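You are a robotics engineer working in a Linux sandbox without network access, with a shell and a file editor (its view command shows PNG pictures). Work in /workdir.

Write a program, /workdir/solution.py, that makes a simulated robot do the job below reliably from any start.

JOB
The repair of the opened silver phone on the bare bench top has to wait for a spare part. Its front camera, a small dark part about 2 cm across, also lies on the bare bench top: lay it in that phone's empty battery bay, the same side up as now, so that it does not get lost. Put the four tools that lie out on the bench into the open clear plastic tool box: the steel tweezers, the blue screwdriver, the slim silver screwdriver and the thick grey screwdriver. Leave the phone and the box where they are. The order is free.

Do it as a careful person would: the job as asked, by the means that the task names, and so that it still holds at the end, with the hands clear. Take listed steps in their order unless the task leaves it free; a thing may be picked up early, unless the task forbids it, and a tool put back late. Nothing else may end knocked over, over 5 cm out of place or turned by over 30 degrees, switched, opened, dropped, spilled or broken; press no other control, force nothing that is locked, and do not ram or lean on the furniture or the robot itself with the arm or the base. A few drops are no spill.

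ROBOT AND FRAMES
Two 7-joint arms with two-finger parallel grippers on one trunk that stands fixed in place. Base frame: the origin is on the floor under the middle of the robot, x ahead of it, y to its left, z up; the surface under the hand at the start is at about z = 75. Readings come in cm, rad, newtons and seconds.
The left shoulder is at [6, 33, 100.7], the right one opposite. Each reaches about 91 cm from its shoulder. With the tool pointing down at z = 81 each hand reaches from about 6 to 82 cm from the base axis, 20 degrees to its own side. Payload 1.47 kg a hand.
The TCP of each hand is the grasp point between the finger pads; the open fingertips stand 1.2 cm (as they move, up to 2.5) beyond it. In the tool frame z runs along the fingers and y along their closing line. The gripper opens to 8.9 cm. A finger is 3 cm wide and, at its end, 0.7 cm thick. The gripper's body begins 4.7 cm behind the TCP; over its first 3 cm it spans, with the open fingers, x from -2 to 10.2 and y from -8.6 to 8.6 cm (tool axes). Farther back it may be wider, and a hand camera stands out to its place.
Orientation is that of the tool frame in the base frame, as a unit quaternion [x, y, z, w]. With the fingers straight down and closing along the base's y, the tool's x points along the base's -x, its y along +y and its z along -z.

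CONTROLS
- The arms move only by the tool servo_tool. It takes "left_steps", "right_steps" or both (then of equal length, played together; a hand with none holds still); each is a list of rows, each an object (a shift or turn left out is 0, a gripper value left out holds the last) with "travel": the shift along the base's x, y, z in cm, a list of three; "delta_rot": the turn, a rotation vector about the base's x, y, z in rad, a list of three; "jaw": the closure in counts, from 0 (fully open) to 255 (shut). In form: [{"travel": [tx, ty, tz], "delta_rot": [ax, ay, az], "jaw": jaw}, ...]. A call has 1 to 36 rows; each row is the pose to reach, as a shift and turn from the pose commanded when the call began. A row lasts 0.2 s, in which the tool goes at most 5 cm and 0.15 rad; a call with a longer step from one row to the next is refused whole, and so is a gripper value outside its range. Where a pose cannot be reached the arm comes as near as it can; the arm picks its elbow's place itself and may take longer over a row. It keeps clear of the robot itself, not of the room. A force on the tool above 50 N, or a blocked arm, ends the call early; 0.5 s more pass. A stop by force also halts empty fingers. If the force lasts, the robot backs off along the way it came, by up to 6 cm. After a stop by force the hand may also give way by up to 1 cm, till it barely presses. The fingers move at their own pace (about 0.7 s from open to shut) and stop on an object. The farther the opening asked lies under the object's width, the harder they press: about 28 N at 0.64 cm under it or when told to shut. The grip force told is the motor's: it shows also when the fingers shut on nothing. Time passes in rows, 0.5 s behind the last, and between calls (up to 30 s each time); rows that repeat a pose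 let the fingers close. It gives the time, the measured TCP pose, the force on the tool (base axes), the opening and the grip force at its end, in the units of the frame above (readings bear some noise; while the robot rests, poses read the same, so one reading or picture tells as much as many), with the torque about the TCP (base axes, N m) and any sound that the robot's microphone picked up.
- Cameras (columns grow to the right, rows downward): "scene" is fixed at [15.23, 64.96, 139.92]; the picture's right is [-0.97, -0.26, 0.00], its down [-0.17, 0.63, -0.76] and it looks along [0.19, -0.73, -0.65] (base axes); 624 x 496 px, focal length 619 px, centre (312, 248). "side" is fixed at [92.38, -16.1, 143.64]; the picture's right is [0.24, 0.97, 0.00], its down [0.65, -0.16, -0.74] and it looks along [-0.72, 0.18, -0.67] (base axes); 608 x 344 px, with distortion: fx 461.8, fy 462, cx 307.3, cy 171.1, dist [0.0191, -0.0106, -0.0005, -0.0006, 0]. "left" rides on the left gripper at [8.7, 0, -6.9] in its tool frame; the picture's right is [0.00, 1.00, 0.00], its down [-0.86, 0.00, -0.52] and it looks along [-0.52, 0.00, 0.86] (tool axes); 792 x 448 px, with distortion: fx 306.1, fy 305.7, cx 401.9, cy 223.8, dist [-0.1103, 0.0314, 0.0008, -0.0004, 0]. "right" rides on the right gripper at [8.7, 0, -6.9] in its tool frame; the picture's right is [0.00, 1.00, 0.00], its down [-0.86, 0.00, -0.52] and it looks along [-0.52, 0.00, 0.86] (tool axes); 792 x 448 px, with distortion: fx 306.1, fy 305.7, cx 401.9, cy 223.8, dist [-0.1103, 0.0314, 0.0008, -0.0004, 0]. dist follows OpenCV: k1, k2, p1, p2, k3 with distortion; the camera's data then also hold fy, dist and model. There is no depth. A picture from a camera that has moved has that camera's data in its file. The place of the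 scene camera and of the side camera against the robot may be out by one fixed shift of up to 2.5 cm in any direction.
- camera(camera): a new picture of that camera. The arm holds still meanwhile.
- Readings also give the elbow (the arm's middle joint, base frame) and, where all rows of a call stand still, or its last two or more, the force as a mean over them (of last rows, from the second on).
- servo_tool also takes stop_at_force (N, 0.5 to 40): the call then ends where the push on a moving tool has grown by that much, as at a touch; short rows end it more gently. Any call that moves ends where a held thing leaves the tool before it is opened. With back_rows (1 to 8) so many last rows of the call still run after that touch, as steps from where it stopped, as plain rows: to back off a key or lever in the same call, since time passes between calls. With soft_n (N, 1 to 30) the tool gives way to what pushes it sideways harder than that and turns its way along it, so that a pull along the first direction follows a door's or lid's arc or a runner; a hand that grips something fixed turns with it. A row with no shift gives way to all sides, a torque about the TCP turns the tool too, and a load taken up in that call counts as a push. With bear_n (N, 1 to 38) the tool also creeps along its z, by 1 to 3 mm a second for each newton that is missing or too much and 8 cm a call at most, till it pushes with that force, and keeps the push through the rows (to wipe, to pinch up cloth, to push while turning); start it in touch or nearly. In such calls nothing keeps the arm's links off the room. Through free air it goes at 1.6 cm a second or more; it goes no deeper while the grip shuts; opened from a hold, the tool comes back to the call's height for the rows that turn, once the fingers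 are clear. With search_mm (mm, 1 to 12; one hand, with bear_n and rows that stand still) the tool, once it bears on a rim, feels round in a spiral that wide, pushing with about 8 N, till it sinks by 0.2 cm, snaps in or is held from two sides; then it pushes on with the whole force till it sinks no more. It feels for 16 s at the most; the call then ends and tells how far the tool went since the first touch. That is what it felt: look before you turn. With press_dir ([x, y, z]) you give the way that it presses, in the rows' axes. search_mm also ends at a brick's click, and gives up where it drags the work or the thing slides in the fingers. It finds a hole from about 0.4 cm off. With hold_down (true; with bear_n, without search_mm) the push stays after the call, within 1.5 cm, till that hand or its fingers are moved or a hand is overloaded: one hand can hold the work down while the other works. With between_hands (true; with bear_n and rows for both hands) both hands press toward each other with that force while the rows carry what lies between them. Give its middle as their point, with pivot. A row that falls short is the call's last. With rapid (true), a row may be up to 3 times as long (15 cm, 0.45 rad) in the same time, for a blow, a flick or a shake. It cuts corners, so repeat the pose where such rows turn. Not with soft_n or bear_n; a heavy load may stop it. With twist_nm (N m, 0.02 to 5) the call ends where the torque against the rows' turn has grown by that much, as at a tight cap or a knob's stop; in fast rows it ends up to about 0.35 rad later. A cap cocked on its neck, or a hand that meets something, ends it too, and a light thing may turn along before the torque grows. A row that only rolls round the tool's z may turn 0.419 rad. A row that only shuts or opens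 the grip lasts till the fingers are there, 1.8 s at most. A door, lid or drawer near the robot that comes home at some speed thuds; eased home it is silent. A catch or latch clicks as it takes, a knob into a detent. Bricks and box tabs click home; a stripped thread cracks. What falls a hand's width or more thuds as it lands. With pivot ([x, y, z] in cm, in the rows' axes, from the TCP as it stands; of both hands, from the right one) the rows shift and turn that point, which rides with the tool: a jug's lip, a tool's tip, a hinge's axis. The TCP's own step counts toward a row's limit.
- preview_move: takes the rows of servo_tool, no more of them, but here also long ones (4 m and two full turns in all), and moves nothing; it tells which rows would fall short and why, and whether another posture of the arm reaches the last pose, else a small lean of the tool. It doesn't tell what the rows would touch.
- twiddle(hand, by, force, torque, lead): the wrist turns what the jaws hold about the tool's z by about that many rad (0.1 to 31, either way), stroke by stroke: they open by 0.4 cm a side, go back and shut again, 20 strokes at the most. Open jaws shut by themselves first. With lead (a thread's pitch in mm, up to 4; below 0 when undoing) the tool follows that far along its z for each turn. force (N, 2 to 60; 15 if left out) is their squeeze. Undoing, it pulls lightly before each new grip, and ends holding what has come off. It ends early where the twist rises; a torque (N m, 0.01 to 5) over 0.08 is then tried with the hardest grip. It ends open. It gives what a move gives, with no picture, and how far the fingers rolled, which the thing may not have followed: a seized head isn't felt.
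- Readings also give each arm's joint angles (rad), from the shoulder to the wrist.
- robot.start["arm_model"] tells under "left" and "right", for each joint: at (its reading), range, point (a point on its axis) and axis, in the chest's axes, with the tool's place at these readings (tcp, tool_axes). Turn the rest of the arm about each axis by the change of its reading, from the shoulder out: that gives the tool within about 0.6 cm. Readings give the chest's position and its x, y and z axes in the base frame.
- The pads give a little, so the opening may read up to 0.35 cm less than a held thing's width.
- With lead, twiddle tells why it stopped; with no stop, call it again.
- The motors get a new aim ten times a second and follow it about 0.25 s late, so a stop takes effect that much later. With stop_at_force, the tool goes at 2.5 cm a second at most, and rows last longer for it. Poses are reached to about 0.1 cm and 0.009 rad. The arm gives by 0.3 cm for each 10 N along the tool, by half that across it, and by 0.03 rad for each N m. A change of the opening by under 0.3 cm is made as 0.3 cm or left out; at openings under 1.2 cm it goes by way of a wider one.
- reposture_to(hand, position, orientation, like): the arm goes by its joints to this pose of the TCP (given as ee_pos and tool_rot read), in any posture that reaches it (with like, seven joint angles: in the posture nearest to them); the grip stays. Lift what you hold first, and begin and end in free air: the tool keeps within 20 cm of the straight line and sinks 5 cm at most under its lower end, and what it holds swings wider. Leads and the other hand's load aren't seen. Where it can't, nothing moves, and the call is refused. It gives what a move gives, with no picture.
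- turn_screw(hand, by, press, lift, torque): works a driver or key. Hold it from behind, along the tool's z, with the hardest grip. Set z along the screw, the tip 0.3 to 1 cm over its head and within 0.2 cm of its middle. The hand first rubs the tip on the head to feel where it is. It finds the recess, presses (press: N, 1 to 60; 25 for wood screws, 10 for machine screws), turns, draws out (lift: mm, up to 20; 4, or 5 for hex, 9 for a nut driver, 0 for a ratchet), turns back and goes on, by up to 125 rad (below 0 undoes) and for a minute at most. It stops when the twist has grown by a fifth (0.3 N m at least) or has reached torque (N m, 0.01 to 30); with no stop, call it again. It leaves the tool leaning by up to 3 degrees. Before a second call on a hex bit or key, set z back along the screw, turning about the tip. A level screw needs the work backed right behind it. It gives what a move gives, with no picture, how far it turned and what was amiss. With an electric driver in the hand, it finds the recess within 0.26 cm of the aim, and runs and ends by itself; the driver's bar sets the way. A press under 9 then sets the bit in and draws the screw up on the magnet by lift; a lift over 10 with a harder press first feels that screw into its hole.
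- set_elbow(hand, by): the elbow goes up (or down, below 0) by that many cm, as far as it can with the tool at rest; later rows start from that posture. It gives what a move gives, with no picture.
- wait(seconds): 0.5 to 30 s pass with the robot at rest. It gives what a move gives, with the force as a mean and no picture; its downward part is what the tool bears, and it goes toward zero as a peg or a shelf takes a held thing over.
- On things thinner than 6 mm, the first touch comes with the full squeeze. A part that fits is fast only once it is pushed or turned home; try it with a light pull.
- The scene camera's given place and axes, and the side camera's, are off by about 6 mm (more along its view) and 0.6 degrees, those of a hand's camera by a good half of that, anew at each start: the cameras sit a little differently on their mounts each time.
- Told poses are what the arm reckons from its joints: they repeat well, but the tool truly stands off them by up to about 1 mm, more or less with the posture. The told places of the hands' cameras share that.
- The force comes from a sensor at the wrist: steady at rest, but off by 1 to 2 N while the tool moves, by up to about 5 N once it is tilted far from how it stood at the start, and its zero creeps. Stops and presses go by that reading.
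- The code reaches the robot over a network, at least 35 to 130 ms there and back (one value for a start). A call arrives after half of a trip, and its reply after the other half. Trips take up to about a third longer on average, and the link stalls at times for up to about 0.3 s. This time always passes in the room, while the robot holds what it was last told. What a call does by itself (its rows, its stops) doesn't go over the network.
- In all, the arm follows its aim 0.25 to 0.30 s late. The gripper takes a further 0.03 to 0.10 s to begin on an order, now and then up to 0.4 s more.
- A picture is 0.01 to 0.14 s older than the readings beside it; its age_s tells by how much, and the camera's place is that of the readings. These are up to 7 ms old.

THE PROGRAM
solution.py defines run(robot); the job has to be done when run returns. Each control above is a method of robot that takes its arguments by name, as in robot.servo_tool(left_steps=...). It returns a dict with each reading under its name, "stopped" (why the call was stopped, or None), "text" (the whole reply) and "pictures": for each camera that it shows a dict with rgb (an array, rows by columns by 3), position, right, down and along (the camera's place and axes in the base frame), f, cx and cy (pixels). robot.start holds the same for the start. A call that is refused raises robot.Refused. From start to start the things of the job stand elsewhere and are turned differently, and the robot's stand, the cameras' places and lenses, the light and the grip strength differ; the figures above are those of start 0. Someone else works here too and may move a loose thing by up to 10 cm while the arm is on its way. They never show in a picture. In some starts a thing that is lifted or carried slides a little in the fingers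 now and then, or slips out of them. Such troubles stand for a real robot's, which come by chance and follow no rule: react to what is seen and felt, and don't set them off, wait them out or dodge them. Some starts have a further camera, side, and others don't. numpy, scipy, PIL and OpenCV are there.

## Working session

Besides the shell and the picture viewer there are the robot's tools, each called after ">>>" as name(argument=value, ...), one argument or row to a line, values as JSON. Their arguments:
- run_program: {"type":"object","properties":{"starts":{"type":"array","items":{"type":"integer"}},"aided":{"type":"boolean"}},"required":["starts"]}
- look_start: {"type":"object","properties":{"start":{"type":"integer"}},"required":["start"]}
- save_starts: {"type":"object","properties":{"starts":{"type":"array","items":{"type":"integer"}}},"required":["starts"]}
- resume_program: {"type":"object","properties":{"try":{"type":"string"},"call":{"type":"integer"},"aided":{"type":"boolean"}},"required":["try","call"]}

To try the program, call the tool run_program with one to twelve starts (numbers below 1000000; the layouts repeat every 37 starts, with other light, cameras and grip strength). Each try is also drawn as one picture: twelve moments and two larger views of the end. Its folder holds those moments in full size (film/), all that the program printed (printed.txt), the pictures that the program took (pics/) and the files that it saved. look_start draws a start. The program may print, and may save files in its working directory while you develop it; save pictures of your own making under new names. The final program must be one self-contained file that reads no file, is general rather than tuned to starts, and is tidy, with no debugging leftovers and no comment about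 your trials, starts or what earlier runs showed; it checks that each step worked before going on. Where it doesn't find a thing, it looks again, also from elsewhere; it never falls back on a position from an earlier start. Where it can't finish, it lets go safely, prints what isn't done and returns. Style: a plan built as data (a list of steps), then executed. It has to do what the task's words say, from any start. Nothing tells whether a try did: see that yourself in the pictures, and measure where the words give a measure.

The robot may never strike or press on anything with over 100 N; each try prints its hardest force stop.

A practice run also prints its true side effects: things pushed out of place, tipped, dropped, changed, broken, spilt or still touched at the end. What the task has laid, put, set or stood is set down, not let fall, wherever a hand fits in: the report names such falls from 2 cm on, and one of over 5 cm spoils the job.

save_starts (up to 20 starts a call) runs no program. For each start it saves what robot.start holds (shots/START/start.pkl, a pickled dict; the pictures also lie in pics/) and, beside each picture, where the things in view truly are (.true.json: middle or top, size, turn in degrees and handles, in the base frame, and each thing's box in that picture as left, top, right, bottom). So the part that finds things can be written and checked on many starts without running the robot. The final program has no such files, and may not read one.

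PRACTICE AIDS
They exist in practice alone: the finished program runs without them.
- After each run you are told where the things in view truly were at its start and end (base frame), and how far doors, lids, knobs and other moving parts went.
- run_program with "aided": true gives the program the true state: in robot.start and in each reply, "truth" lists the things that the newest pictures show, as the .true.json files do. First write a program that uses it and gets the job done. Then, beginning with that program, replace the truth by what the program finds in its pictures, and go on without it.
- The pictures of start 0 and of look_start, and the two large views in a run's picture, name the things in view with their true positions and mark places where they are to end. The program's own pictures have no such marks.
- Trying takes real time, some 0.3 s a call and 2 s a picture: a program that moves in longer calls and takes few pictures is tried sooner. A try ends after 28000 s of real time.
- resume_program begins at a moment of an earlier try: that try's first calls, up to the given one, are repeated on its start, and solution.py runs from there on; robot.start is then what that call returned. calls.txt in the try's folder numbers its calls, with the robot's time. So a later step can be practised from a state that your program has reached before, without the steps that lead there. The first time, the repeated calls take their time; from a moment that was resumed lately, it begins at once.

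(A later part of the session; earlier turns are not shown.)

```bash
cd /workdir; ls; ls runs | tail; cat dev/p1_camera.py dev/p2_match.py
```

```text
dev
pics
runs
shots
solution.py
start0
003_start0
004_start0
004_start1
005_start0
006_start0
006_start7
007_start2
007_start5
007_start7
"""Lays the front camera in the phone's battery bay and puts four tools into the clear box.

Everything is found in the hand cameras' pictures, by matching drawings of the things to
them. Lengths are in cm and angles in rad, in the base frame unless said otherwise.
"""
from dataclasses import dataclass, field
from itertools import product

import cv2
import numpy as np
from scipy.optimize import least_squares, minimize
from scipy.spatial.transform import Rotation

BENCH = 75.0


# ---------------------------------------------------------------- plane geometry

def wrap(angle):
    return (angle + np.pi) % (2 * np.pi) - np.pi


def unit(angle):
    return np.array([np.cos(angle), np.sin(angle)])


def turning(angle):
    return np.column_stack([unit(angle), unit(angle + np.pi / 2)])


def rectangle(x0, x1, y0, y1, corner=0.0):
    centres = [(x1 - corner, y1 - corner), (x0 + corner, y1 - corner),
               (x0 + corner, y0 + corner), (x1 - corner, y0 + corner)]
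    return np.array([centre + corner * unit((quarter + part) * np.pi / 2)
                     for quarter, centre in enumerate(centres) for part in np.linspace(0, 1, 5)])


def disc(x, y, radius):
    return rectangle(x - radius, x + radius, y - radius, y + radius, radius)


@dataclass
class Pose:
    """A place and heading on the bench, and how well a drawing matched there."""
    xy: np.ndarray
    yaw: float
    score: float = 0.0

    def to_base(self, points):
        return np.asarray(points) @ turning(self.yaw).T + self.xy

    def to_own(self, points):
        return (np.asarray(points) - self.xy) @ turning(self.yaw)

    def near(self, other, distance, angle=np.pi):
        return (np.linalg.norm(self.xy - other.xy) <= distance
                and abs(wrap(self.yaw - other.yaw)) <= angle)


# ---------------------------------------------------------------- hand cameras

CAMERA_PLACE = np.array([8.66, 0.0, -6.9])
CAMERA_AXES = np.array([[0, 1, 0], [-0.8559, 0, -0.5172], [-0.5172, 0, 0.8559]]).T
# Straight stretches of an open finger's silhouette, in the tool frame.
FINGER_EDGES = np.array([
    [(1.484, 5.333, -2.2), (1.484, 5.333, -0.7)], [(1.484, 5.227, 0.0), (1.484, 5.227, 1.0)],
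    [(1.484, 5.0, 1.1), (1.484, 4.7, 1.1)], [(1.1, 4.44, 1.054), (-1.1, 4.44, 1.054)],
    [(-1.412, 4.44, 0.6), (-1.412, 4.44, -2.0)]])
GREY, LIGHT, BLUE, BUSY, SEEN = range(5)


def to_pixels(picture, points):
    """Pixels of points that are given in the camera's own axes."""
    depth = np.maximum(points[..., 2], 0.1)
    x, y = np.clip(points[..., 0] / depth, -3, 3), np.clip(points[..., 1] / depth, -3, 3)
    k1, k2, p1, p2, k3 = picture.get("dist", np.zeros(5))
    r2 = x * x + y * y
    radial = 1 + r2 * (k1 + r2 * (k2 + r2 * k3))
    column = x * radial + 2 * p1 * x * y + p2 * (r2 + 2 * x * x)
    row = y * radial + 2 * p2 * x * y + p1 * (r2 + 2 * y * y)
    return np.stack([picture["f"] * column + picture["cx"],
                     picture.get("fy", picture["f"]) * row + picture["cy"]], -1)


def read(image, pixels):
    """The image at a two-dimensional array of pixels; zero outside it."""
    return cv2.remap(image, pixels.astype(np.float32), None, cv2.INTER_LINEAR)


def fit_mount(pictures):
    """The shift and turn of a camera on its mount, from where it sees the open fingers."""
    ends = np.concatenate([FINGER_EDGES, FINGER_EDGES[:, ::-1] * (1, -1, 1)])
    points = np.linspace(ends[:, 0], ends[:, 1], 8, axis=1)
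    points = (points - CAMERA_PLACE) @ CAMERA_AXES

    def silhouette(mount):
        moved = (points - mount[:3]) @ Rotation.from_rotvec(mount[3:]).as_matrix()
        return to_pixels(pictures[0], moved).reshape(-1, 2)

    nominal = silhouette(np.zeros(6))
    outward = np.repeat(nominal[7::8] - nominal[::8], 8, axis=0) @ turning(np.pi / 2).T
    outward /= np.linalg.norm(outward, axis=1, keepdims=True)
    images = [np.log(cv2.GaussianBlur(np.float32(p["rgb"]).mean(2), (0, 0), 0.8) + 100)
              for p in pictures]
    across, along = np.arange(-0.7, 0.71, 0.1), np.arange(-1.2, 1.21, 0.15)
    trials = np.array([[*shift, 0, 0, 0] for shift in product(across, across, along)])
    drawn = np.array([silhouette(trial) for trial in trials])
    contrast = sum(np.tanh(3 * (read(image, drawn + 2 * outward) - read(image, drawn - 2 * outward)))
                   for image in images)
    mount = trials[contrast.sum(1).argmax()]

    offsets = np.arange(-4, 4.01, 0.1)
    spread = np.array([0.16, 0.16, 0.35, 0.006, 0.006, 0.006])
    for _ in range(3):
        guess = silhouette(mount)
        scan = guess + offsets[:, None, None] * outward
        step = np.mean([read(image, scan + outward) - read(image, scan - outward)
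                        for image in images], 0)
        edge, sharp = guess + offsets[step.argmax(0), None] * outward, step.max(0) > 0.1
        mount = least_squares(
            lambda m: np.r_[((silhouette(m) - edge) * outward).sum(1) * sharp, m / spread],
            mount, x_scale=spread, loss="soft_l1").x
    return mount


class View:
    """A hand camera's picture as layers: how grey (the bench is yellowish), how light, how
    blue and how busy each pixel is, and whether it shows the room rather than a finger."""

    def __init__(self, picture, mount, width):
        axes = np.column_stack([picture[name] for name in ("right", "down", "along")])
        turn = Rotation.from_rotvec(mount[3:]).as_matrix()
        self.picture = picture
        self.place = picture["position"] + axes @ mount[:3]
        self.axes = axes @ turn
        self.tool_axes = axes @ CAMERA_AXES.T
        self.tool_place = picture["position"] - self.tool_axes @ CAMERA_PLACE

        red, green, blue = cv2.split(cv2.GaussianBlur(np.float32(picture["rgb"]), (0, 0), 0.8) + 10)
        light = np.log((red + green + blue) / 3 + 30)
        slope = np.hypot(*np.gradient(light))
        seen = np.ones_like(light)
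        for block in finger_blocks(width):
            corners = ((block - CAMERA_PLACE) @ CAMERA_AXES - mount[:3]) @ turn
            cv2.fillConvexPoly(seen, cv2.convexHull(np.int32(to_pixels(picture, corners))), 0)
        self.layers = [np.clip(np.log(2 * blue / (red + green)), -0.32, 0.1), light,
                       np.clip(np.log((green + blue) / (2 * red)), 0.1, 0.4),
                       cv2.GaussianBlur(np.tanh(slope / 0.05), (0, 0), 1.0), seen]

    def sample(self, points, layers):
        """The given layers at a grid of points, and which of the points are in sight."""
        pixels = to_pixels(self.picture, (points - self.place) @ self.axes)
        seen = np.float32(read(self.layers[SEEN], pixels) > 0.999)
        return {layer: read(self.layers[layer], pixels) for layer in layers}, seen


def tip_reach(width):
    """How far the fingertips stand beyond the TCP at this opening."""
    return np.interp(width, [0, 1.0, 3.0, 3.7, 5.4, 7.2, 8.9], [2.45, 2.5, 2.5, 2.45, 2.25, 1.85, 1.2])


def finger_blocks(width):
    """Corners of blocks that enclose the fingers and their links, in the tool frame."""
    inner, tip = width / 2, tip_reach(width)
    blocks = [((-1.6, 1.6), (inner - 0.1, inner + 1.1), (tip - 6.0, tip + 0.05)),
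              ((-1.9, 1.9), (inner - 0.2, inner + 2.0), (tip - 6.5, tip - 3.4)),
              ((-1.9, 1.9), (inner, inner + 4.5), (tip - 6.5, tip - 4.2))]
    return [np.array(list(product(*block))) * (1, side, 1) for block in blocks for side in (1, -1)]


# ---------------------------------------------------------------- matching drawings

GRAIN = {GREY: 0.012, LIGHT: 0.06, BLUE: 0.02, BUSY: 0.08}


class Drawing:
    """How a thing looks from above. Each sheet is (layer, weight, margin, patches) and each
    patch (outline, height, value), painted in order over a margin of value 0; a patch of
    value None is left out of the comparison."""

    def __init__(self, sheets, height, cell, coarse, turns):
        self.height, self.cell, self.coarse, self.turns = height, cell, coarse, turns
        self.radius = max(np.linalg.norm(outline, axis=1).max() + margin
                          for _, _, margin, patches in sheets for outline, _, _ in patches)
        self.size = (2 * int(self.radius / (cell * coarse)) + 3) * coarse
        self.sheets = [(layer, weight, *self.paint(margin, patches))
                       for layer, weight, margin, patches in sheets]
        self.dots = []
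        for layer, weight, values, mask, heights in self.sheets:
            rows, columns = np.nonzero(mask > 0.9)
            places = (np.column_stack([columns, rows]) - (self.size - 1) / 2) * cell
            self.dots.append((layer, weight, places, heights[rows, columns], values[rows, columns]))

    def paint(self, margin, patches):
        fine = 4
        canvas = np.zeros((self.size * fine, self.size * fine, 3), np.float32)
        shapes = [[np.int32(np.floor((outline / self.cell + self.size / 2) * fine))]
                  for outline, _, _ in patches]
        for shape, (_, height, value) in zip(shapes, patches):
            if value is not None and margin:
                cv2.polylines(canvas, shape, True, (0, 1, height), int(2 * fine * margin / self.cell))
        for shape, (_, height, value) in zip(shapes, patches):
            cv2.fillPoly(canvas, shape, (0, 0, 0) if value is None else (value, 1, height))
        small = cv2.resize(canvas, (self.size, self.size), interpolation=cv2.INTER_AREA)
        soft = cv2.GaussianBlur(small, (0, 0), 0.7)
        share = np.maximum(soft[..., 1], 1e-3)
        return soft[..., 0] / share, small[..., 1], soft[..., 2] / share

    def compare(self, view, place_dots):
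        """Weighted correlation with the view, and the part of the drawing that is in sight."""
        score = in_sight = 0.0
        for layer, weight, places, heights, drawn in self.dots:
            found, seen = view.sample(place_dots(places, heights)[None], [layer])
            seen = seen[0] > 0
            in_sight += weight * seen.mean()
            if seen.sum() > 10:
                a, b = drawn[seen] - drawn[seen].mean(), found[layer][0, seen]
                energy = max(a @ a, 0.6 * drawn.var() * len(drawn))
                score += weight * (a @ b) / np.sqrt(energy * len(b) * (b.var() + GRAIN[layer] ** 2))
        return score, in_sight

    def compare_at(self, view, pose, lift=0.0):
        return self.compare(view, lambda places, heights: np.column_stack(
            [pose.to_base(places), BENCH + lift + heights]))

    def refine(self, view, pose, lift=0.0):
        scale = self.cell * self.coarse * np.array([1, 1, 1.5 / self.radius])
        start = np.r_[pose.xy, pose.yaw]

        def shifted(step):
            x, y, yaw = start + step * scale
            return Pose(np.array([x, y]), wrap(yaw))

        step, score = climb(lambda step: self.compare_at(view, shifted(step), lift)[0], 3)
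        best = shifted(step)
        best.score = score
        return best

    def search(self, view, centre, reach, count=4, lift=0.0):
        """The best distinct matches within reach of the centre, the best first."""
        pitch, side = self.cell * self.coarse, self.size // self.coarse
        cells = 2 * int(reach / pitch) + side
        line = (np.arange(cells * self.coarse) - (cells * self.coarse - 1) / 2) * self.cell
        x, y = np.meshgrid(centre[0] + line, centre[1] + line)
        ground = np.dstack([x, y, np.full_like(x, BENCH + lift + self.height)])
        layers, seen = view.sample(ground, {sheet[0] for sheet in self.sheets})

        def shrink(image):
            return cv2.resize(image, None, fx=1 / self.coarse, fy=1 / self.coarse,
                              interpolation=cv2.INTER_AREA)

        def slide(image, stamp):
            return cv2.matchTemplate(image, stamp, cv2.TM_CCORR)

        seen = np.float32(shrink(seen) > 0.99)
        layers = {layer: shrink(image) * seen for layer, image in layers.items()}
        yaws = np.arange(self.turns) * 2 * np.pi / self.turns
        scores = np.zeros((self.turns, cells - side + 1, cells - side + 1), np.float32)
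        for score, yaw in zip(scores, yaws):
            turn = cv2.getRotationMatrix2D(((self.size - 1) / 2,) * 2, -np.degrees(yaw), 1)
            for layer, weight, values, mask, _ in self.sheets:
                level = values - (values * mask).sum() / mask.sum()
                drawn, mask = (shrink(cv2.warpAffine(image, turn, image.shape))
                               for image in (level * mask, mask))
                image = layers[layer]
                area = np.maximum(slide(seen, mask), 1)
                mean = slide(image, mask) / area
                variance = np.maximum(slide(image * image, mask) / area - mean ** 2, 0)
                agreement = slide(image, drawn) - mean * slide(seen, drawn)
                score += weight * agreement / np.sqrt(
                    (drawn ** 2).sum() * area * (variance + GRAIN[layer] ** 2))

        starts = []
        for _ in range(count):
            k, row, column = np.unravel_index(scores.argmax(), scores.shape)
            starts.append(Pose(centre + (np.array([column, row]) - int(reach / pitch)) * pitch, yaws[k]))
            span = int(0.4 * self.radius / pitch) + 1
            alike = abs(wrap(yaws - yaws[k])) < 0.6
            scores[alike, max(row - span, 0):row + span + 1, max(column - span, 0):column + span + 1] = -1
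        return sorted((self.refine(view, pose, lift) for pose in starts), key=lambda pose: -pose.score)


def climb(merit, size):
    """The nearest maximum of a function of steps of about unit size, and its value."""
    result = minimize(lambda step: -merit(step), np.zeros(size), method="Nelder-Mead",
                      options={"initial_simplex": np.eye(size + 1, size, -1), "xatol": 0.04,
                               "fatol": 1e-3, "maxfev": 150})
    return result.x, -result.fun


# ---------------------------------------------------------------- the things

@dataclass(eq=False)
class Thing:
    """Its own frame has its origin where it is gripped and its y along the closing line."""
    name: str
    drawing: Drawing
    outlines: list
    least_score: float
    width: float = 0.0
    blue: bool = False


def turned_part(*profile):
    """Outline of a round part from its (place along the axis, radius) pairs."""
    half = np.array(profile)
    return np.concatenate([half, half[::-1] * (1, -1)])


def screwdriver(name, width, height, cap, neck, grip, cone_end, tip, blue=False):
    handle = [turned_part((cap[0], cap[1]), (neck[0], cap[1])),
              turned_part((neck[0], neck[1]), (grip[0], neck[1])),
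              turned_part((grip[0], width / 2), (grip[1], width / 2)),
              turned_part((grip[1], 0.46), (cone_end, 0.2))]
    bit = turned_part((cone_end, 0.15), (tip, 0.08))
    solid = [(part, height, 1) for part in handle]
    colour = (BLUE, 0.5, 0.6, solid[1:]) if blue else (GREY, 0.5, 0.6, solid + [(bit, height, None)])
    sheets = [colour, (BUSY, 0.25, 0.7, solid + [(bit * (1, 2), height, 1.3)]),
              (LIGHT, 0.25, 0.5, [(bit, height, -1), (handle[-1], height, None)])]
    return Thing(name, Drawing(sheets, height, 0.1, 3, 72), handle + [bit], 0.5, width, blue)


def tweezers():
    blade = turned_part((-6.55, 0.42), (-6.3, 0.5), (-3, 0.5), (0.5, 0.56), (2, 0.52), (4.3, 0.2))
    beak = np.array([(4.3, 0.24), (5.3, 0.15), (6.1, -0.3), (6.8, -1.0), (6.5, -1.05),
                     (5.8, -0.45), (5.1, -0.18), (4.3, -0.16)])
    holes = [(disc(x, 0, 0.17), 0.5, -1) for x in (-0.83, 0, 0.8, 1.62)]
    sheets = [(GREY, 0.8, 0.6, [(blade, 0.35, 1), (beak, 0.45, 0.8)]),
              (LIGHT, 0.2, 0, [(rectangle(-2.2, 2.4, -0.32, 0.32), 0.5, 0)] + holes)]
    return Thing("tweezers", Drawing(sheets, 0.4, 0.1, 3, 72), [blade, beak], 0.55, 1.05)


def front_camera():
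    flex = np.array([(-0.57, 0.34), (-0.48, 0.49), (0.52, 0.49), (0.6, 0.03), (1.01, -0.08),
                     (1.15, -0.34), (1.15, -0.82), (1.03, -1.01), (0.7, -0.91), (0.46, -0.91),
                     (0.43, -1.13), (-0.38, -1.16), (-0.57, -0.95)])
    patches = [(flex, 0.07, -1), (rectangle(-0.47, 0.43, -1.07, -0.65), 0.2, -0.3),
               (rectangle(-0.39, 0.35, -0.99, -0.73), 0.2, -1), (disc(0.82, -0.35, 0.14), 0.1, -0.3),
               (rectangle(-0.51, 0.51, -0.45, 0.45), 0.3, 0), (disc(0, 0, 0.4), 0.42, 0),
               (disc(0, 0, 0.25), 0.42, -1)]
    drawing = Drawing([(LIGHT, 1.0, 0.6, patches)], 0.2, 0.07, 2, 24)
    return Thing("front camera", drawing, [flex], 0.62, 1.0)


def phone():
    """Its origin is the middle of the battery bay."""
    body = rectangle(-6.5, 7.4, -4.25, 2.5, 1.0)
    plates = [(-6.2, -5.2, 0.6, 1.6), (-6.2, -5.4, -1.7, -0.3), (-5.2, -4.0, -3.6, -2.3),
              (0.4, 1.9, -4.0, -2.3)]
    inside = [(body, 0.6, None), (rectangle(-6.25, 7.15, -4.0, 2.25, 0.8), 0.45, -1),
              (rectangle(-4.5, 4.5, -1.95, 1.85), 0.2, 0)]
    sheets = [(LIGHT, 0.6, 0, inside + [(rectangle(*plate), 0.5, 0) for plate in plates]),
              (GREY, 0.2, 1.0, [(body, 0.5, 1)]),
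              (BUSY, 0.2, 1.0, [(body, 0.5, 1), (rectangle(-5.7, 6.6, -3.45, 1.7), 0.5, None)])]
    return Thing("phone", Drawing(sheets, 0.4, 0.13, 3, 60), [body], 0.5)


def tool_box():
    """Its origin is the middle of the tray; the lid lies open on its +y side."""
    tray, hollow = rectangle(-8.8, 8.8, -5.08, 5.08, 1.0), rectangle(-8.5, 8.5, -4.78, 4.78, 0.7)
    contents = rectangle(-8.05, 8.05, -4.33, 4.33, 0.4)
    lid, latch = rectangle(-8.8, 8.8, 5.1, 15.2, 1.0), rectangle(-0.9, 0.9, 15.2, 16.6)
    hinge = rectangle(-8.0, 8.0, 4.8, 5.5)
    lid_patches = [(rectangle(-8.8, 8.8, 5.1, far, 1.0), RIM - 0.14 * (far - 6), 1)
                   for far in (15.2, 13, 11, 9, 7.2)]
    whole = lid_patches + [(latch, 0.9, 1), (tray, RIM, 1), (hollow, RIM, 0.4), (hinge, RIM, 1.4),
                           (contents, RIM, None), (rectangle(-7, 7, 7.5, 13.5), 0, None)]
    rim = [(tray, RIM, 1), (hollow, RIM, 0.25), (contents, RIM, None),
           (rectangle(-9.5, 9.5, 5.1, 6), RIM, None)]
    drawing = Drawing([(GREY, 0.45, 1.0, whole), (GREY, 0.55, 0.45, rim)], RIM, 0.12, 3, 120)
    return Thing("tool box", drawing, [tray, lid, latch], 0.45)


RIM = 2.35
BLUE_DRIVER = screwdriver("blue screwdriver", 1.27, 0.7, (-4.75, 0.82), (-3.85, 0.5),
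                          (-1.55, 3.2), 4.35, 6.75, blue=True)
SLIM_DRIVER = screwdriver("slim silver screwdriver", 1.1, 0.7, (-6.2, 0.9), (-4.8, 0.38),
                          (-1.7, 2.65), 4.0, 7.0)
THICK_DRIVER = screwdriver("thick grey screwdriver", 1.68, 0.85, (-5.5, 0.88), (-4.2, 0.4),
                           (-1.55, 2.05), 3.35, 5.8)
TWEEZERS, FRONT_CAMERA, PHONE, BOX = tweezers(), front_camera(), phone(), tool_box()
TOOLS = [TWEEZERS, BLUE_DRIVER, SLIM_DRIVER, THICK_DRIVER]
```

```bash
cd /workdir; cat dev/p3_sight.py dev/p4_hand.py
```

```text
# ---------------------------------------------------------------- telling the things apart

def border(outlines, distance):
    """Points all round the outlines, at this distance from their hull."""
    hull = cv2.convexHull(np.float32([point + distance * unit(angle)
                                      for point in np.concatenate(outlines)
                                      for angle in np.arange(12) * np.pi / 6]))[:, 0]
    loop = np.vstack([hull, hull[:1]])
    way = np.r_[0, np.cumsum(np.linalg.norm(np.diff(loop, axis=0), axis=1))]
    return np.column_stack([np.interp(np.arange(0, way[-1], 0.25), way, axis) for axis in loop.T])


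def layers_at(view, pose, places, height):
    points = np.column_stack([pose.to_base(places), np.full(len(places), BENCH + height)])
    layers, seen = view.sample(points[None], [GREY, LIGHT, BLUE, BUSY])
    return {layer: values[seen > 0] for layer, values in layers.items()}


def stands_free(thing, view, pose):
    """Whether the match lies on a plain surface, and not amid clutter or on the mat."""
    around = layers_at(view, pose, border(thing.outlines, 0.9), thing.drawing.height)
    if len(around[BUSY]) < 20:
        return False
    plain = np.mean((around[BUSY] < 0.4) & (around[LIGHT] > np.percentile(around[LIGHT], 80) - 0.45))
    return plain > (0.8 if thing is FRONT_CAMERA else 0.55) and np.mean(around[BLUE] > 0.2) < 0.2


def best_explanation(tool, view, pose):
    """Whether the match has this tool's colour, and no other tool fits it better."""
    body = layers_at(view, pose, np.linspace((-3, 0), (3, 0), 20), tool.drawing.height)
    around = layers_at(view, pose, border(tool.outlines, 0.9), tool.drawing.height)
    if len(body[BLUE]) < 10 or (np.median(body[BLUE]) > 0.2) != tool.blue:
        return False
    if tool.blue:
        return True
    if np.median(body[LIGHT]) < np.median(around[LIGHT]) - 0.5:
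        return False
    rivals = [other.drawing.search(view, pose.xy, 2.0, count=1)[0]
              for other in TOOLS if other is not tool and not other.blue]
    return all(rival.score < pose.score or abs(pose.to_own(rival.xy)[1]) > 0.7 for rival in rivals)


def in_tray(box, points, margin=0.0):
    return bool(np.all(np.abs(box.to_own(points)) < np.array(TRAY) + margin))


def in_bay(phone_pose, points, margin=0.0):
    return bool(np.all(np.abs(phone_pose.to_own(points)) < np.array(BAY) + margin))


def find(thing, view, centre, reach, box=None):
    """Where the thing lies in this view, or None. Tools inside the box are passed over."""
    for pose in thing.drawing.search(view, centre, reach, count=3 + int(reach / 5)):
        if pose.score < thing.least_score:
            break
        if thing.drawing.compare_at(view, pose)[1] < 0.6:
            continue
        if thing is not BOX and not stands_free(thing, view, pose):
            continue
        if thing in TOOLS and (box and in_tray(box, pose.xy, 0.8)
                               or not best_explanation(thing, view, pose)):
            continue
        return pose
    return None


def seat_in_hand(tool, view, turn):
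    """How a held tool sits: how far it has slid toward its tip, how far its tip is pitched up,
    and how well that matches. The turn is the tool's heading less the hand's yaw."""
    ahead = -np.cos(turn) * view.tool_axes[:, 0]
    up = -view.tool_axes[:, 2]
    pivot = view.tool_place - (tip_reach(tool.width) - tool.drawing.height) * up

    def merit(slide, pitch):
        axis = np.cos(pitch) * ahead + np.sin(pitch) * up
        return tool.drawing.compare(view, lambda places, _: (
            pivot + (places[:, :1] + slide) * axis + places[:, 1:] * np.cross(up, ahead)))[0]

    slide, pitch = max(product(np.arange(-4, 4.1, 0.4), np.arange(-0.48, 0.49, 0.12)),
                       key=lambda seat: merit(*seat))
    step, score = climb(lambda step: merit(slide + 0.3 * step[0], pitch + 0.08 * step[1]), 2)
    return slide + 0.3 * step[0], pitch + 0.08 * step[1], score


TRAY, BAY = (8.4, 4.65), (4.5, 1.9)


# ---------------------------------------------------------------- moving a hand

OPEN = 8.88
TIPS = 2.5
HOVER = 6.0
SHOULDER = {"left": np.array([6.0, 33.0]), "right": np.array([6.0, -33.0])}


class Setback(Exception):
    """A step did not work out; it may be tried afresh."""


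@dataclass
class Stance:
    """A hand's place, the height of its nearly shut fingertips over the bench, and its turn.
    The camera stands behind the hand as seen along the yaw; a lean tips its view downward."""
    xy: np.ndarray
    height: float
    yaw: float
    lean: float = 0.0

    def numbers(self):
        return np.r_[self.xy, BENCH + TIPS + self.height, self.yaw, self.lean]


def orientation(yaw, lean):
    return Rotation.from_euler("yz", [np.pi + lean, yaw])


def jaw_counts(opening):
    return int(np.clip(round(255 * (1 - opening / OPEN)), 0, 255))


class Hand:
    def __init__(self, robot, side):
        self.robot, self.side = robot, side
        self.readings = robot.start
        self.yaw = self.lean = 0.0
        self.finger_pictures, self.mount = [], np.zeros(6)
        self.note(robot.start, 0.0)

    def note(self, reply, expected_yaw):
        """Takes in a reply; the yaw is kept unwrapped, as the wrist is wound."""
        self.readings = reply
        axes = Rotation.from_quat(self.reading("tool_rot")).as_matrix()
        self.yaw = expected_yaw + wrap(np.arctan2(-axes[0, 1], axes[1, 1]) - expected_yaw)
        self.lean = np.arcsin(axes[2, 0])
        return reply["stopped"]

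    def reading(self, name):
        return self.readings[f"{self.side}_{name}"]

    @property
    def xy(self):
        return np.array(self.reading("ee_pos")[:2])

    @property
    def height(self):
        return self.reading("ee_pos")[2] - BENCH - TIPS

    @property
    def width(self):
        return self.reading("width")

    @property
    def holding(self):
        return self.width > 0.3 and self.reading("grasp_force") > 4

    def easy_yaw(self, xy):
        """The yaw at which the last joint is in the middle of its range at this place."""
        dx, dy = xy - SHOULDER[self.side]
        return np.arctan2(dy, dx) + (3.0 if self.side == "left" else -3.0)

    def strain(self, xy, yaw):
        return abs(wrap(yaw - self.easy_yaw(xy)))

    def stance(self, xy, height, yaw, lean=0.0):
        easy = self.easy_yaw(np.asarray(xy))
        return Stance(np.asarray(xy, float), height, easy + wrap(yaw - easy), lean)

    def path(self, stances, pace):
        """Evenly spaced poses from here through the stances."""
        poses = [Stance(self.xy, self.height, self.yaw, self.lean).numbers()]
        for stance in stances:
            change = stance.numbers() - poses[-1]
            steps = max(np.linalg.norm(change[:3]) / pace, np.linalg.norm(change[3:]) / 0.13, 1)
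            poses.extend(np.linspace(poses[-1], stance.numbers(), int(np.ceil(steps)) + 1)[1:])
        return poses[1:]

    def rows(self, poses):
        place = np.array(self.reading("ee_pos"))
        back = Rotation.from_quat(self.reading("tool_rot")).inv()
        return [{"travel": (pose[:3] - place).tolist(),
                 "delta_rot": (orientation(*pose[3:]) * back).as_rotvec().tolist()} for pose in poses]

    def servo(self, rows, expected_yaw, **options):
        return self.note(self.robot.servo_tool(**{f"{self.side}_steps": rows}, **options), expected_yaw)

    def follow(self, stances, pace, opening=None, **options):
        """Goes through the stances; tells why it stopped early, if it did."""
        poses = self.path(stances, pace)
        for first in range(0, len(poses), 36):
            part = poses[first:first + 36]
            rows = self.rows(part)
            if opening is not None:
                rows[0]["jaw"] = jaw_counts(opening)
            stopped = self.servo(rows, (self.yaw + part[-1][3]) / 2, **options)
            if stopped:
                return stopped
        return None

    def go(self, *stances, pace=3.0, opening=None):
        stopped = self.follow(stances, pace, opening)
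        goal = stances[-1]
        if stopped:
            raise Setback(f"the {self.side} hand was {stopped}")
        if (np.linalg.norm(np.r_[self.xy - goal.xy, self.height - goal.height]) > 0.6
                or abs(self.yaw - goal.yaw) > 0.06):
            raise Setback(f"the {self.side} hand fell short of its aim")

    def rise(self, height, pace=1.0):
        if self.height < height - 0.2:
            self.go(Stance(self.xy, height, self.yaw), pace=pace)

    def touch_down(self, aim, slow_from, lowest):
        """Sinks at the aim until something is touched; tells whether that happened."""
        if self.height > slow_from + 0.3:
            if self.follow([Stance(aim.xy, slow_from, aim.yaw)], 0.35, stop_at_force=4):
                return True
        return bool(self.follow([Stance(aim.xy, lowest, aim.yaw)], 0.1, stop_at_force=3))

    def shift_up(self, distance):
        self.servo([{"travel": [0, 0, distance]}], self.yaw)

    def set_jaws(self, *openings):
        self.servo([{"jaw": jaw_counts(opening)} for opening in openings], self.yaw)

    def view_of(self, picture):
        if self.width > OPEN - 0.15 and len(self.finger_pictures) < 4:
            self.finger_pictures.append(picture)
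            self.mount = fit_mount(self.finger_pictures)
        return View(picture, self.mount, self.width)

    def look(self):
        return self.view_of(self.robot.camera(camera=self.side)["pictures"][self.side])
```

```bash
cd /workdir; cat dev/p5_job.py; cat dev/wrapdev.py dev/build.sh
```

```text
# ---------------------------------------------------------------- the job

@dataclass
class Step:
    """Lay the thing into the holder, at this place and heading in the holder's own frame."""
    thing: Thing
    holder: Thing
    hand: str
    place: tuple
    heading: float = np.pi


PLAN = [
    Step(FRONT_CAMERA, PHONE, "left", (-1.6, 0.0)),
    Step(TWEEZERS, BOX, "right", (1.1, 1.45)),
    Step(BLUE_DRIVER, BOX, "right", (2.9, 2.7)),
    Step(SLIM_DRIVER, BOX, "right", (1.45, -2.6)),
    Step(THICK_DRIVER, BOX, "right", (2.15, -0.2)),
]

ATTEMPTS = 6
ARM_REACH = 66.0
AISLE_X = 25.0
PARKS = {"left": ((24, 46), 19, np.pi / 2), "right": ((42, -36), 21, -np.pi / 2, 0.45)}
LOOKOUTS = [((42, 2), 22, -np.pi / 2, 0.5), ((42, -36), 21, -np.pi / 2, 0.45),
            ((36, -14), 14, -np.pi / 2, 0.3), ((52, -14), 14, -np.pi / 2, 0.3),
            ((52, 6), 13, -np.pi / 2, 0.5), ((35, 6), 13, -np.pi / 2, 0.5),
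            ((40, -38), 14, -np.pi, 0.0)]
CARRY = {PHONE: 1.7, BOX: 3.8}


def gap(points, obstacles):
    """The least distance from the points to the obstacles' outlines; below 0 within one."""
    return min((-cv2.pointPolygonTest(outline, (float(x), float(y)), True)
                for outline in obstacles for x, y in points), default=10.0)


class Job:
    def __init__(self, robot):
        self.robot = robot
        self.hands = {side: Hand(robot, side) for side in SHOULDER}
        self.known = {}

    # -- getting about

    def park(self, hand):
        """The left hand comes and goes by the free aisle before the bench, clear of the fan."""
        goal = hand.stance(*PARKS[hand.side])
        if np.linalg.norm(hand.xy - goal.xy) > 1:
            hand.rise(HOVER)
            aisle = Stance(np.array([AISLE_X, hand.xy[1]]), goal.height, np.clip(hand.yaw, 0.3, np.pi))
            hand.go(*([aisle, goal] if hand.side == "left" else [goal]))

    def visit(self, hand, goal):
        """Takes the empty, open hand to the goal, with the other one out of the way."""
        self.park(self.hands["right" if hand.side == "left" else "left"])
        hand.rise(HOVER)
        way = [goal]
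        if hand.side == "left" and hand.xy[0] < AISLE_X + 1:
            way.insert(0, Stance(np.array([AISLE_X, goal.xy[1]]), hand.height, hand.yaw))
        hand.go(*way, opening=OPEN)
        if hand.width < OPEN - 0.15:
            hand.set_jaws(OPEN)

    # -- finding things

    def take_stock(self, view, things):
        centre = np.array([46.0, np.clip(view.place[1], -30, 12)])
        for thing in things:
            pose = find(thing, view, centre, 25, self.known.get(BOX))
            if pose:
                self.known[thing] = pose

    def survey(self, things):
        """Looks from one lookout after another until all these things are found."""
        hand = self.hands["right"]
        for lookout in LOOKOUTS:
            missing = [thing for thing in things if thing not in self.known]
            if not missing:
                return
            self.visit(hand, hand.stance(*lookout))
            self.take_stock(hand.look(), missing)

    def where(self, thing):
        self.survey([thing])
        if thing not in self.known:
            raise Setback(f"the {thing.name} is nowhere to be seen")
        return self.known[thing]

    def track(self, thing, view):
        """Finds the thing again, near where it was last known to be."""
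        last = self.known.pop(thing)
        for reach in (2, 13):
            pose = find(thing, view, last.xy, reach, self.known.get(BOX))
            if pose:
                self.known[thing] = pose
                return pose
        raise Setback(f"the {thing.name} is no longer where it was")

    def obstacles(self, but):
        return [np.float32(pose.to_base(outline)) for thing, pose in self.known.items()
                if thing is not but for outline in thing.outlines]

    # -- picking up

    def room_to_grip(self, thing, pose, turn):
        """The best (merit, place, opening) for the fingers to come down beside the thing."""
        obstacles = [outline for outline in self.obstacles(thing) if gap([pose.xy], [outline]) < 7]
        if thing is FRONT_CAMERA:
            choices = product([0.0], [(0.9, 0.9), (0.5, 0.5)])
        else:
            choices = product(np.arange(-1.5, 1.6, 0.5), product([0.9, 0.5, 0.25], repeat=2))
        options = []
        for along, (left, right) in choices:
            grip = Pose(Pose(pose.xy, pose.yaw - turn).to_base((along, (left - right) / 2)), pose.yaw - turn)
            opening = thing.width + left + right
            finger = border([rectangle(-1.5, 1.5, opening / 2, opening / 2 + 0.85)], 0.01)
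            room = gap(grip.to_base(np.vstack([finger, -finger])), obstacles)
            merit = min(room, 0.25) + 0.3 * min(room, 0.7) - 0.08 * abs(along) + 0.08 * (left + right)
            options.append((merit, grip.xy, opening))
        return max(options, key=lambda option: option[0])

    def choose_turn(self, hand, thing, pose, goal):
        """The thing's heading less the hand's yaw that suits the wrist here and at the goal."""
        if thing is FRONT_CAMERA:
            return max(np.arange(4) * np.pi / 2, key=lambda turn: (
                self.room_to_grip(thing, pose, turn)[0] - 0.05 * wrap(pose.yaw - turn - np.pi / 2) ** 2))
        return min((0.0, np.pi), key=lambda turn: max(hand.strain(pose.xy, pose.yaw - turn),
                                                      hand.strain(goal.xy, goal.yaw - turn)))

    def pick(self, hand, thing, goal):
        """Grips the thing where it lies, and returns its turn in the hand."""
        expected = self.known[thing]
        turn = self.choose_turn(hand, thing, expected, goal)
        self.visit(hand, hand.stance(expected.xy, HOVER, expected.yaw - turn))
        pose = self.track(thing, hand.look())
        if not pose.near(expected, 1.5, 0.2):
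            raise Setback(f"the {thing.name} lies otherwise than expected")
        _, place, opening = self.room_to_grip(thing, pose, turn)
        aim = Stance(place, 2.8, hand.yaw + wrap(pose.yaw - turn - hand.yaw))
        hand.set_jaws(opening)
        hand.go(aim, pace=1.2)
        if not thing.drawing.refine(hand.look(), pose).near(pose, 0.6, 0.15):
            raise Setback(f"the {thing.name} has moved")
        hand.touch_down(aim, 0.6, -0.4)
        if hand.height > 0.35:
            raise Setback(f"the fingers met something beside the {thing.name}")
        hand.set_jaws(*np.arange(opening - 0.4, thing.width - 0.4, -0.38), 0)
        if not hand.holding or abs(hand.width - thing.width) > 0.45:
            raise Setback(f"the fingers did not close on the {thing.name}")
        return turn

    # -- laying down

    def carry(self, hand, thing, turn, *stances, pace):
        try:
            hand.go(*stances, pace=pace)
        finally:
            self.known[thing] = Pose(hand.xy, hand.yaw + turn)
        if not hand.holding:
            raise Setback(f"the {thing.name} slipped out of the fingers")

    def let_go(self, hand):
        hand.shift_up(0.12)
        hand.set_jaws(hand.width + 0.65)
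        hand.rise(HOVER)

    def goal_of(self, step):
        holder = self.where(step.holder)
        return Pose(holder.to_base(step.place), holder.yaw + step.heading)

    def pass_across(self, thing):
        """The left hand lays the thing on a free spot that the right hand reaches."""
        hand, pose = self.hands["left"], self.known[thing]
        among = cv2.convexHull(np.float32([other.xy for other in self.known.values()]))
        obstacles, room = self.obstacles(thing), border(thing.outlines, 0.01)[::3]
        spots = [Pose(pose.xy - shift, pose.yaw + twist)
                 for shift in product(range(-4, 21, 2), range(0, 27, 2))
                 for twist in (0, -0.8, 0.8, 1.57)
                 if np.linalg.norm(pose.xy - shift - SHOULDER["right"]) < ARM_REACH - 3
                 and gap([pose.xy - shift], [among]) < 0]
        if not spots:
            raise Setback(f"there is no free spot to pass the {thing.name} across")
        spot = max(spots, key=lambda spot: min(gap(spot.to_base(room), obstacles), 4)
                   - 0.03 * np.linalg.norm(spot.xy - pose.xy) - 0.1 * abs(spot.yaw - pose.yaw))
        turn = self.pick(hand, thing, spot)
        aim = hand.stance(spot.xy, 2.6, spot.yaw - turn)
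        self.carry(hand, thing, turn, Stance(hand.xy, aim.height, hand.yaw), aim, pace=1.5)
        hand.touch_down(aim, 0.7, -0.4)
        self.let_go(hand)

    def lay(self, step):
        thing, hand = step.thing, self.hands[step.hand]
        goal = self.goal_of(step)
        if np.linalg.norm(self.where(thing).xy - SHOULDER[step.hand]) > ARM_REACH:
            self.pass_across(thing)
        turn = self.pick(hand, thing, goal)
        height = CARRY[step.holder]
        self.carry(hand, thing, turn, Stance(hand.xy, height, hand.yaw), pace=0.8)
        if thing in TOOLS:
            seat_in_hand(thing, hand.look(), turn)

        def aim_for(slide):
            goal = self.goal_of(step)
            if thing is FRONT_CAMERA:
                yaw = np.pi / 2 + wrap(2 * goal.yaw) / 2
                return hand.stance(goal.xy, height, yaw)
            return hand.stance(goal.to_base((-slide, 0)), height, goal.yaw - turn)

        aim = aim_for(0.0)
        self.carry(hand, thing, turn, Stance(0.75 * hand.xy + 0.25 * aim.xy, height, hand.yaw), aim, pace=2.2)
        view = hand.look()
        seen = step.holder.drawing.refine(view, self.known[step.holder])
        if seen.score > 0.4:
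            self.known[step.holder] = seen
        slide = seat_in_hand(thing, view, turn)[0] if thing in TOOLS else 0.0
        aim = aim_for(0.0)
        self.carry(hand, thing, turn, aim, pace=1.0)
        if thing is FRONT_CAMERA:
            hand.touch_down(aim, 1.0, -0.3)
        else:
            hand.touch_down(aim, 2.8, 0.6)
        self.let_go(hand)
        hand.set_jaws(OPEN)
        view = hand.look()
        seen = step.holder.drawing.refine(view, self.known[step.holder])
        if seen.score > 0.4:
            self.known[step.holder] = seen
        del self.known[thing]

    def recover(self):
        """Sets down whatever is held, and lifts both hands clear."""
        for hand in self.hands.values():
            if hand.holding:
                hand.touch_down(Stance(hand.xy, 0, hand.yaw), 2.8, -0.4)
                self.let_go(hand)
            elif hand.height < HOVER:
                hand.follow([Stance(hand.xy, HOVER, hand.yaw)], 1.0)

    def attempt(self, step):
        for _ in range(ATTEMPTS):
            try:
                self.lay(step)
                return True
            except (Setback, self.robot.Refused) as setback:
                print(f"{step.thing.name}: {setback}")
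                self.recover()
        return False

    def do(self, plan):
        pictures = self.robot.start["pictures"]
        self.hands["right"].view_of(pictures["right"])
        self.take_stock(self.hands["left"].view_of(pictures["left"]), [PHONE, FRONT_CAMERA])
        right = self.hands["right"]
        self.visit(right, right.stance(*LOOKOUTS[1]))
        self.take_stock(right.look(), [BOX])
        self.survey([BOX, PHONE, FRONT_CAMERA] + TOOLS)
        undone = [step for step in plan if not self.attempt(step)]
        for hand in self.hands.values():
            self.park(hand)
        for step in undone:
            print(f"Not done: the {step.thing.name} is not in the {step.holder.name}.")


def run(robot):
    Job(robot).do(PLAN)


import pickle as _pk, time as _time, traceback as _tb, sys as _sys
_sys.path.insert(0,'/workdir/dev')
_LOG=open('dev.txt','w'); _PICS=[]; _T={}
def _log(*a): print(*a,file=_LOG,flush=True)
EVSRC
def _fmt(p): return None if p is None else f"({p.xy[0]:.2f},{p.xy[1]:.2f},{np.degrees(p.yaw):.0f}) s={p.score:.2f}"
def _err(name,p):
    t=tpose(_T,name)
    if t is None: return ''
    P=Pose(*t)
    if p is None: return ' TRUE '+_fmt(P)
    e=P.to_own(p.xy); return f" err({e[0]:.2f},{e[1]:.2f},{np.degrees(wrap(p.yaw-P.yaw)):.1f})"
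class _Proxy:
    def __init__(s,r):
        s.r=r; s.start=r.start; s.Refused=r.Refused; s.st=r.start; s.tr(r.start)
    def tr(s,rep):
        for t in rep.get('truth') or []:
            if t['name'] in NAMES.values():
                o=_T.get(t['name']); c=t.get('centre',t.get('top'))
                if o and np.linalg.norm(np.array(o.get('centre',o.get('top')))-c)>0.35: _log('      T',t['name'],c,t['yaw'],t.get('tilt'))
            _T[t['name']]=t
    def __getattr__(s,n):
        def f(**k):
            rep=getattr(s.r,n)(**k)
            if n=='camera':
                s.tr(rep); c=k['camera']
                _PICS.append(dict(cam=c,st={a:b for a,b in s.st.items() if a not in('pictures','truth','arm_model','text')},T=dict(_T),tag=_tb.extract_stack()[-3].name+':'+_CUR[0]))
                _log('  pic',len(_PICS)-1,_PICS[-1]['tag']); _pk.dump(_PICS,open('meta.pkl','wb'))
            elif 'left_ee_pos' in rep:
                s.st=rep; h='left' if 'left_steps' in k or k.get('hand')=='left' else 'right'
                a=Rotation.from_quat(rep[h+'_tool_rot']).as_matrix()
                _log('    mv',rep['clock'],h[0],rep[h+'_ee_pos'],'yaw %.0f'%np.degrees(np.arctan2(-a[0,1],a[1,1])),'w',rep[h+'_width'],'g',rep[h+'_grasp_force'],'F',rep[h+'_wrist_force'],'j',np.round(rep[h+'_joint angles'],1).tolist(),(rep['stopped'] or '').split(':')[-1][:32])
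                s.tr(rep)
            return rep
        return f
_CUR=['']
_find=find
def find(thing,view,centre,reach,*a,**k):
    p=_find(thing,view,centre,reach,*a,**k); _log('  find',thing.name,reach,_fmt(p),_err(thing.name,p)); return p
def _wrapf(name):
    g=globals()[name]
    def f(*a,**k):
        r=g(*a,**k); th=[x.name for x in a if isinstance(x,Thing)]
        _log('  '+name,th,(_fmt(r)+(_err(th[0],r) if th else '')) if isinstance(r,Pose) else r if r is None or isinstance(r,bool) else np.round(r,2) if not hasattr(r,'__dict__') else {x:np.round(y,2).tolist() for x,y in r.__dict__.items()}); return r
    globals()[name]=f
for _n in ('seat_in_hand','confirm','find_in_box','find_in_bay','find_holder','find_on_box','find_on_phone'):
    if _n in globals(): _wrapf(_n)
_lay=Job.lay
def _l(s,step):
    _CUR[0]=step.thing.name; _log('LAY',step.thing.name)
    try: return _lay(s,step)
    except Exception as e: _log('SETBACK',e); raise
Job.lay=_l
_run=run
def run(robot):
    t=_time.process_time()
    try: _run(_Proxy(robot))
    except Exception: _log(_tb.format_exc()); raise
    finally: _log('CPU',_time.process_time()-t)
cd /workdir/dev
cat p1_camera.py p2_match.py p3_sight.py p4_hand.py p5_job.py > sol.py
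cp sol.py ../solution.py
if [ "$1" != final ]; then python3 -c "
print(open('wrapdev.py').read().replace('EVSRC',open('ev.py').read()))" >> ../solution.py; fi
python3 -c "import sol"
```

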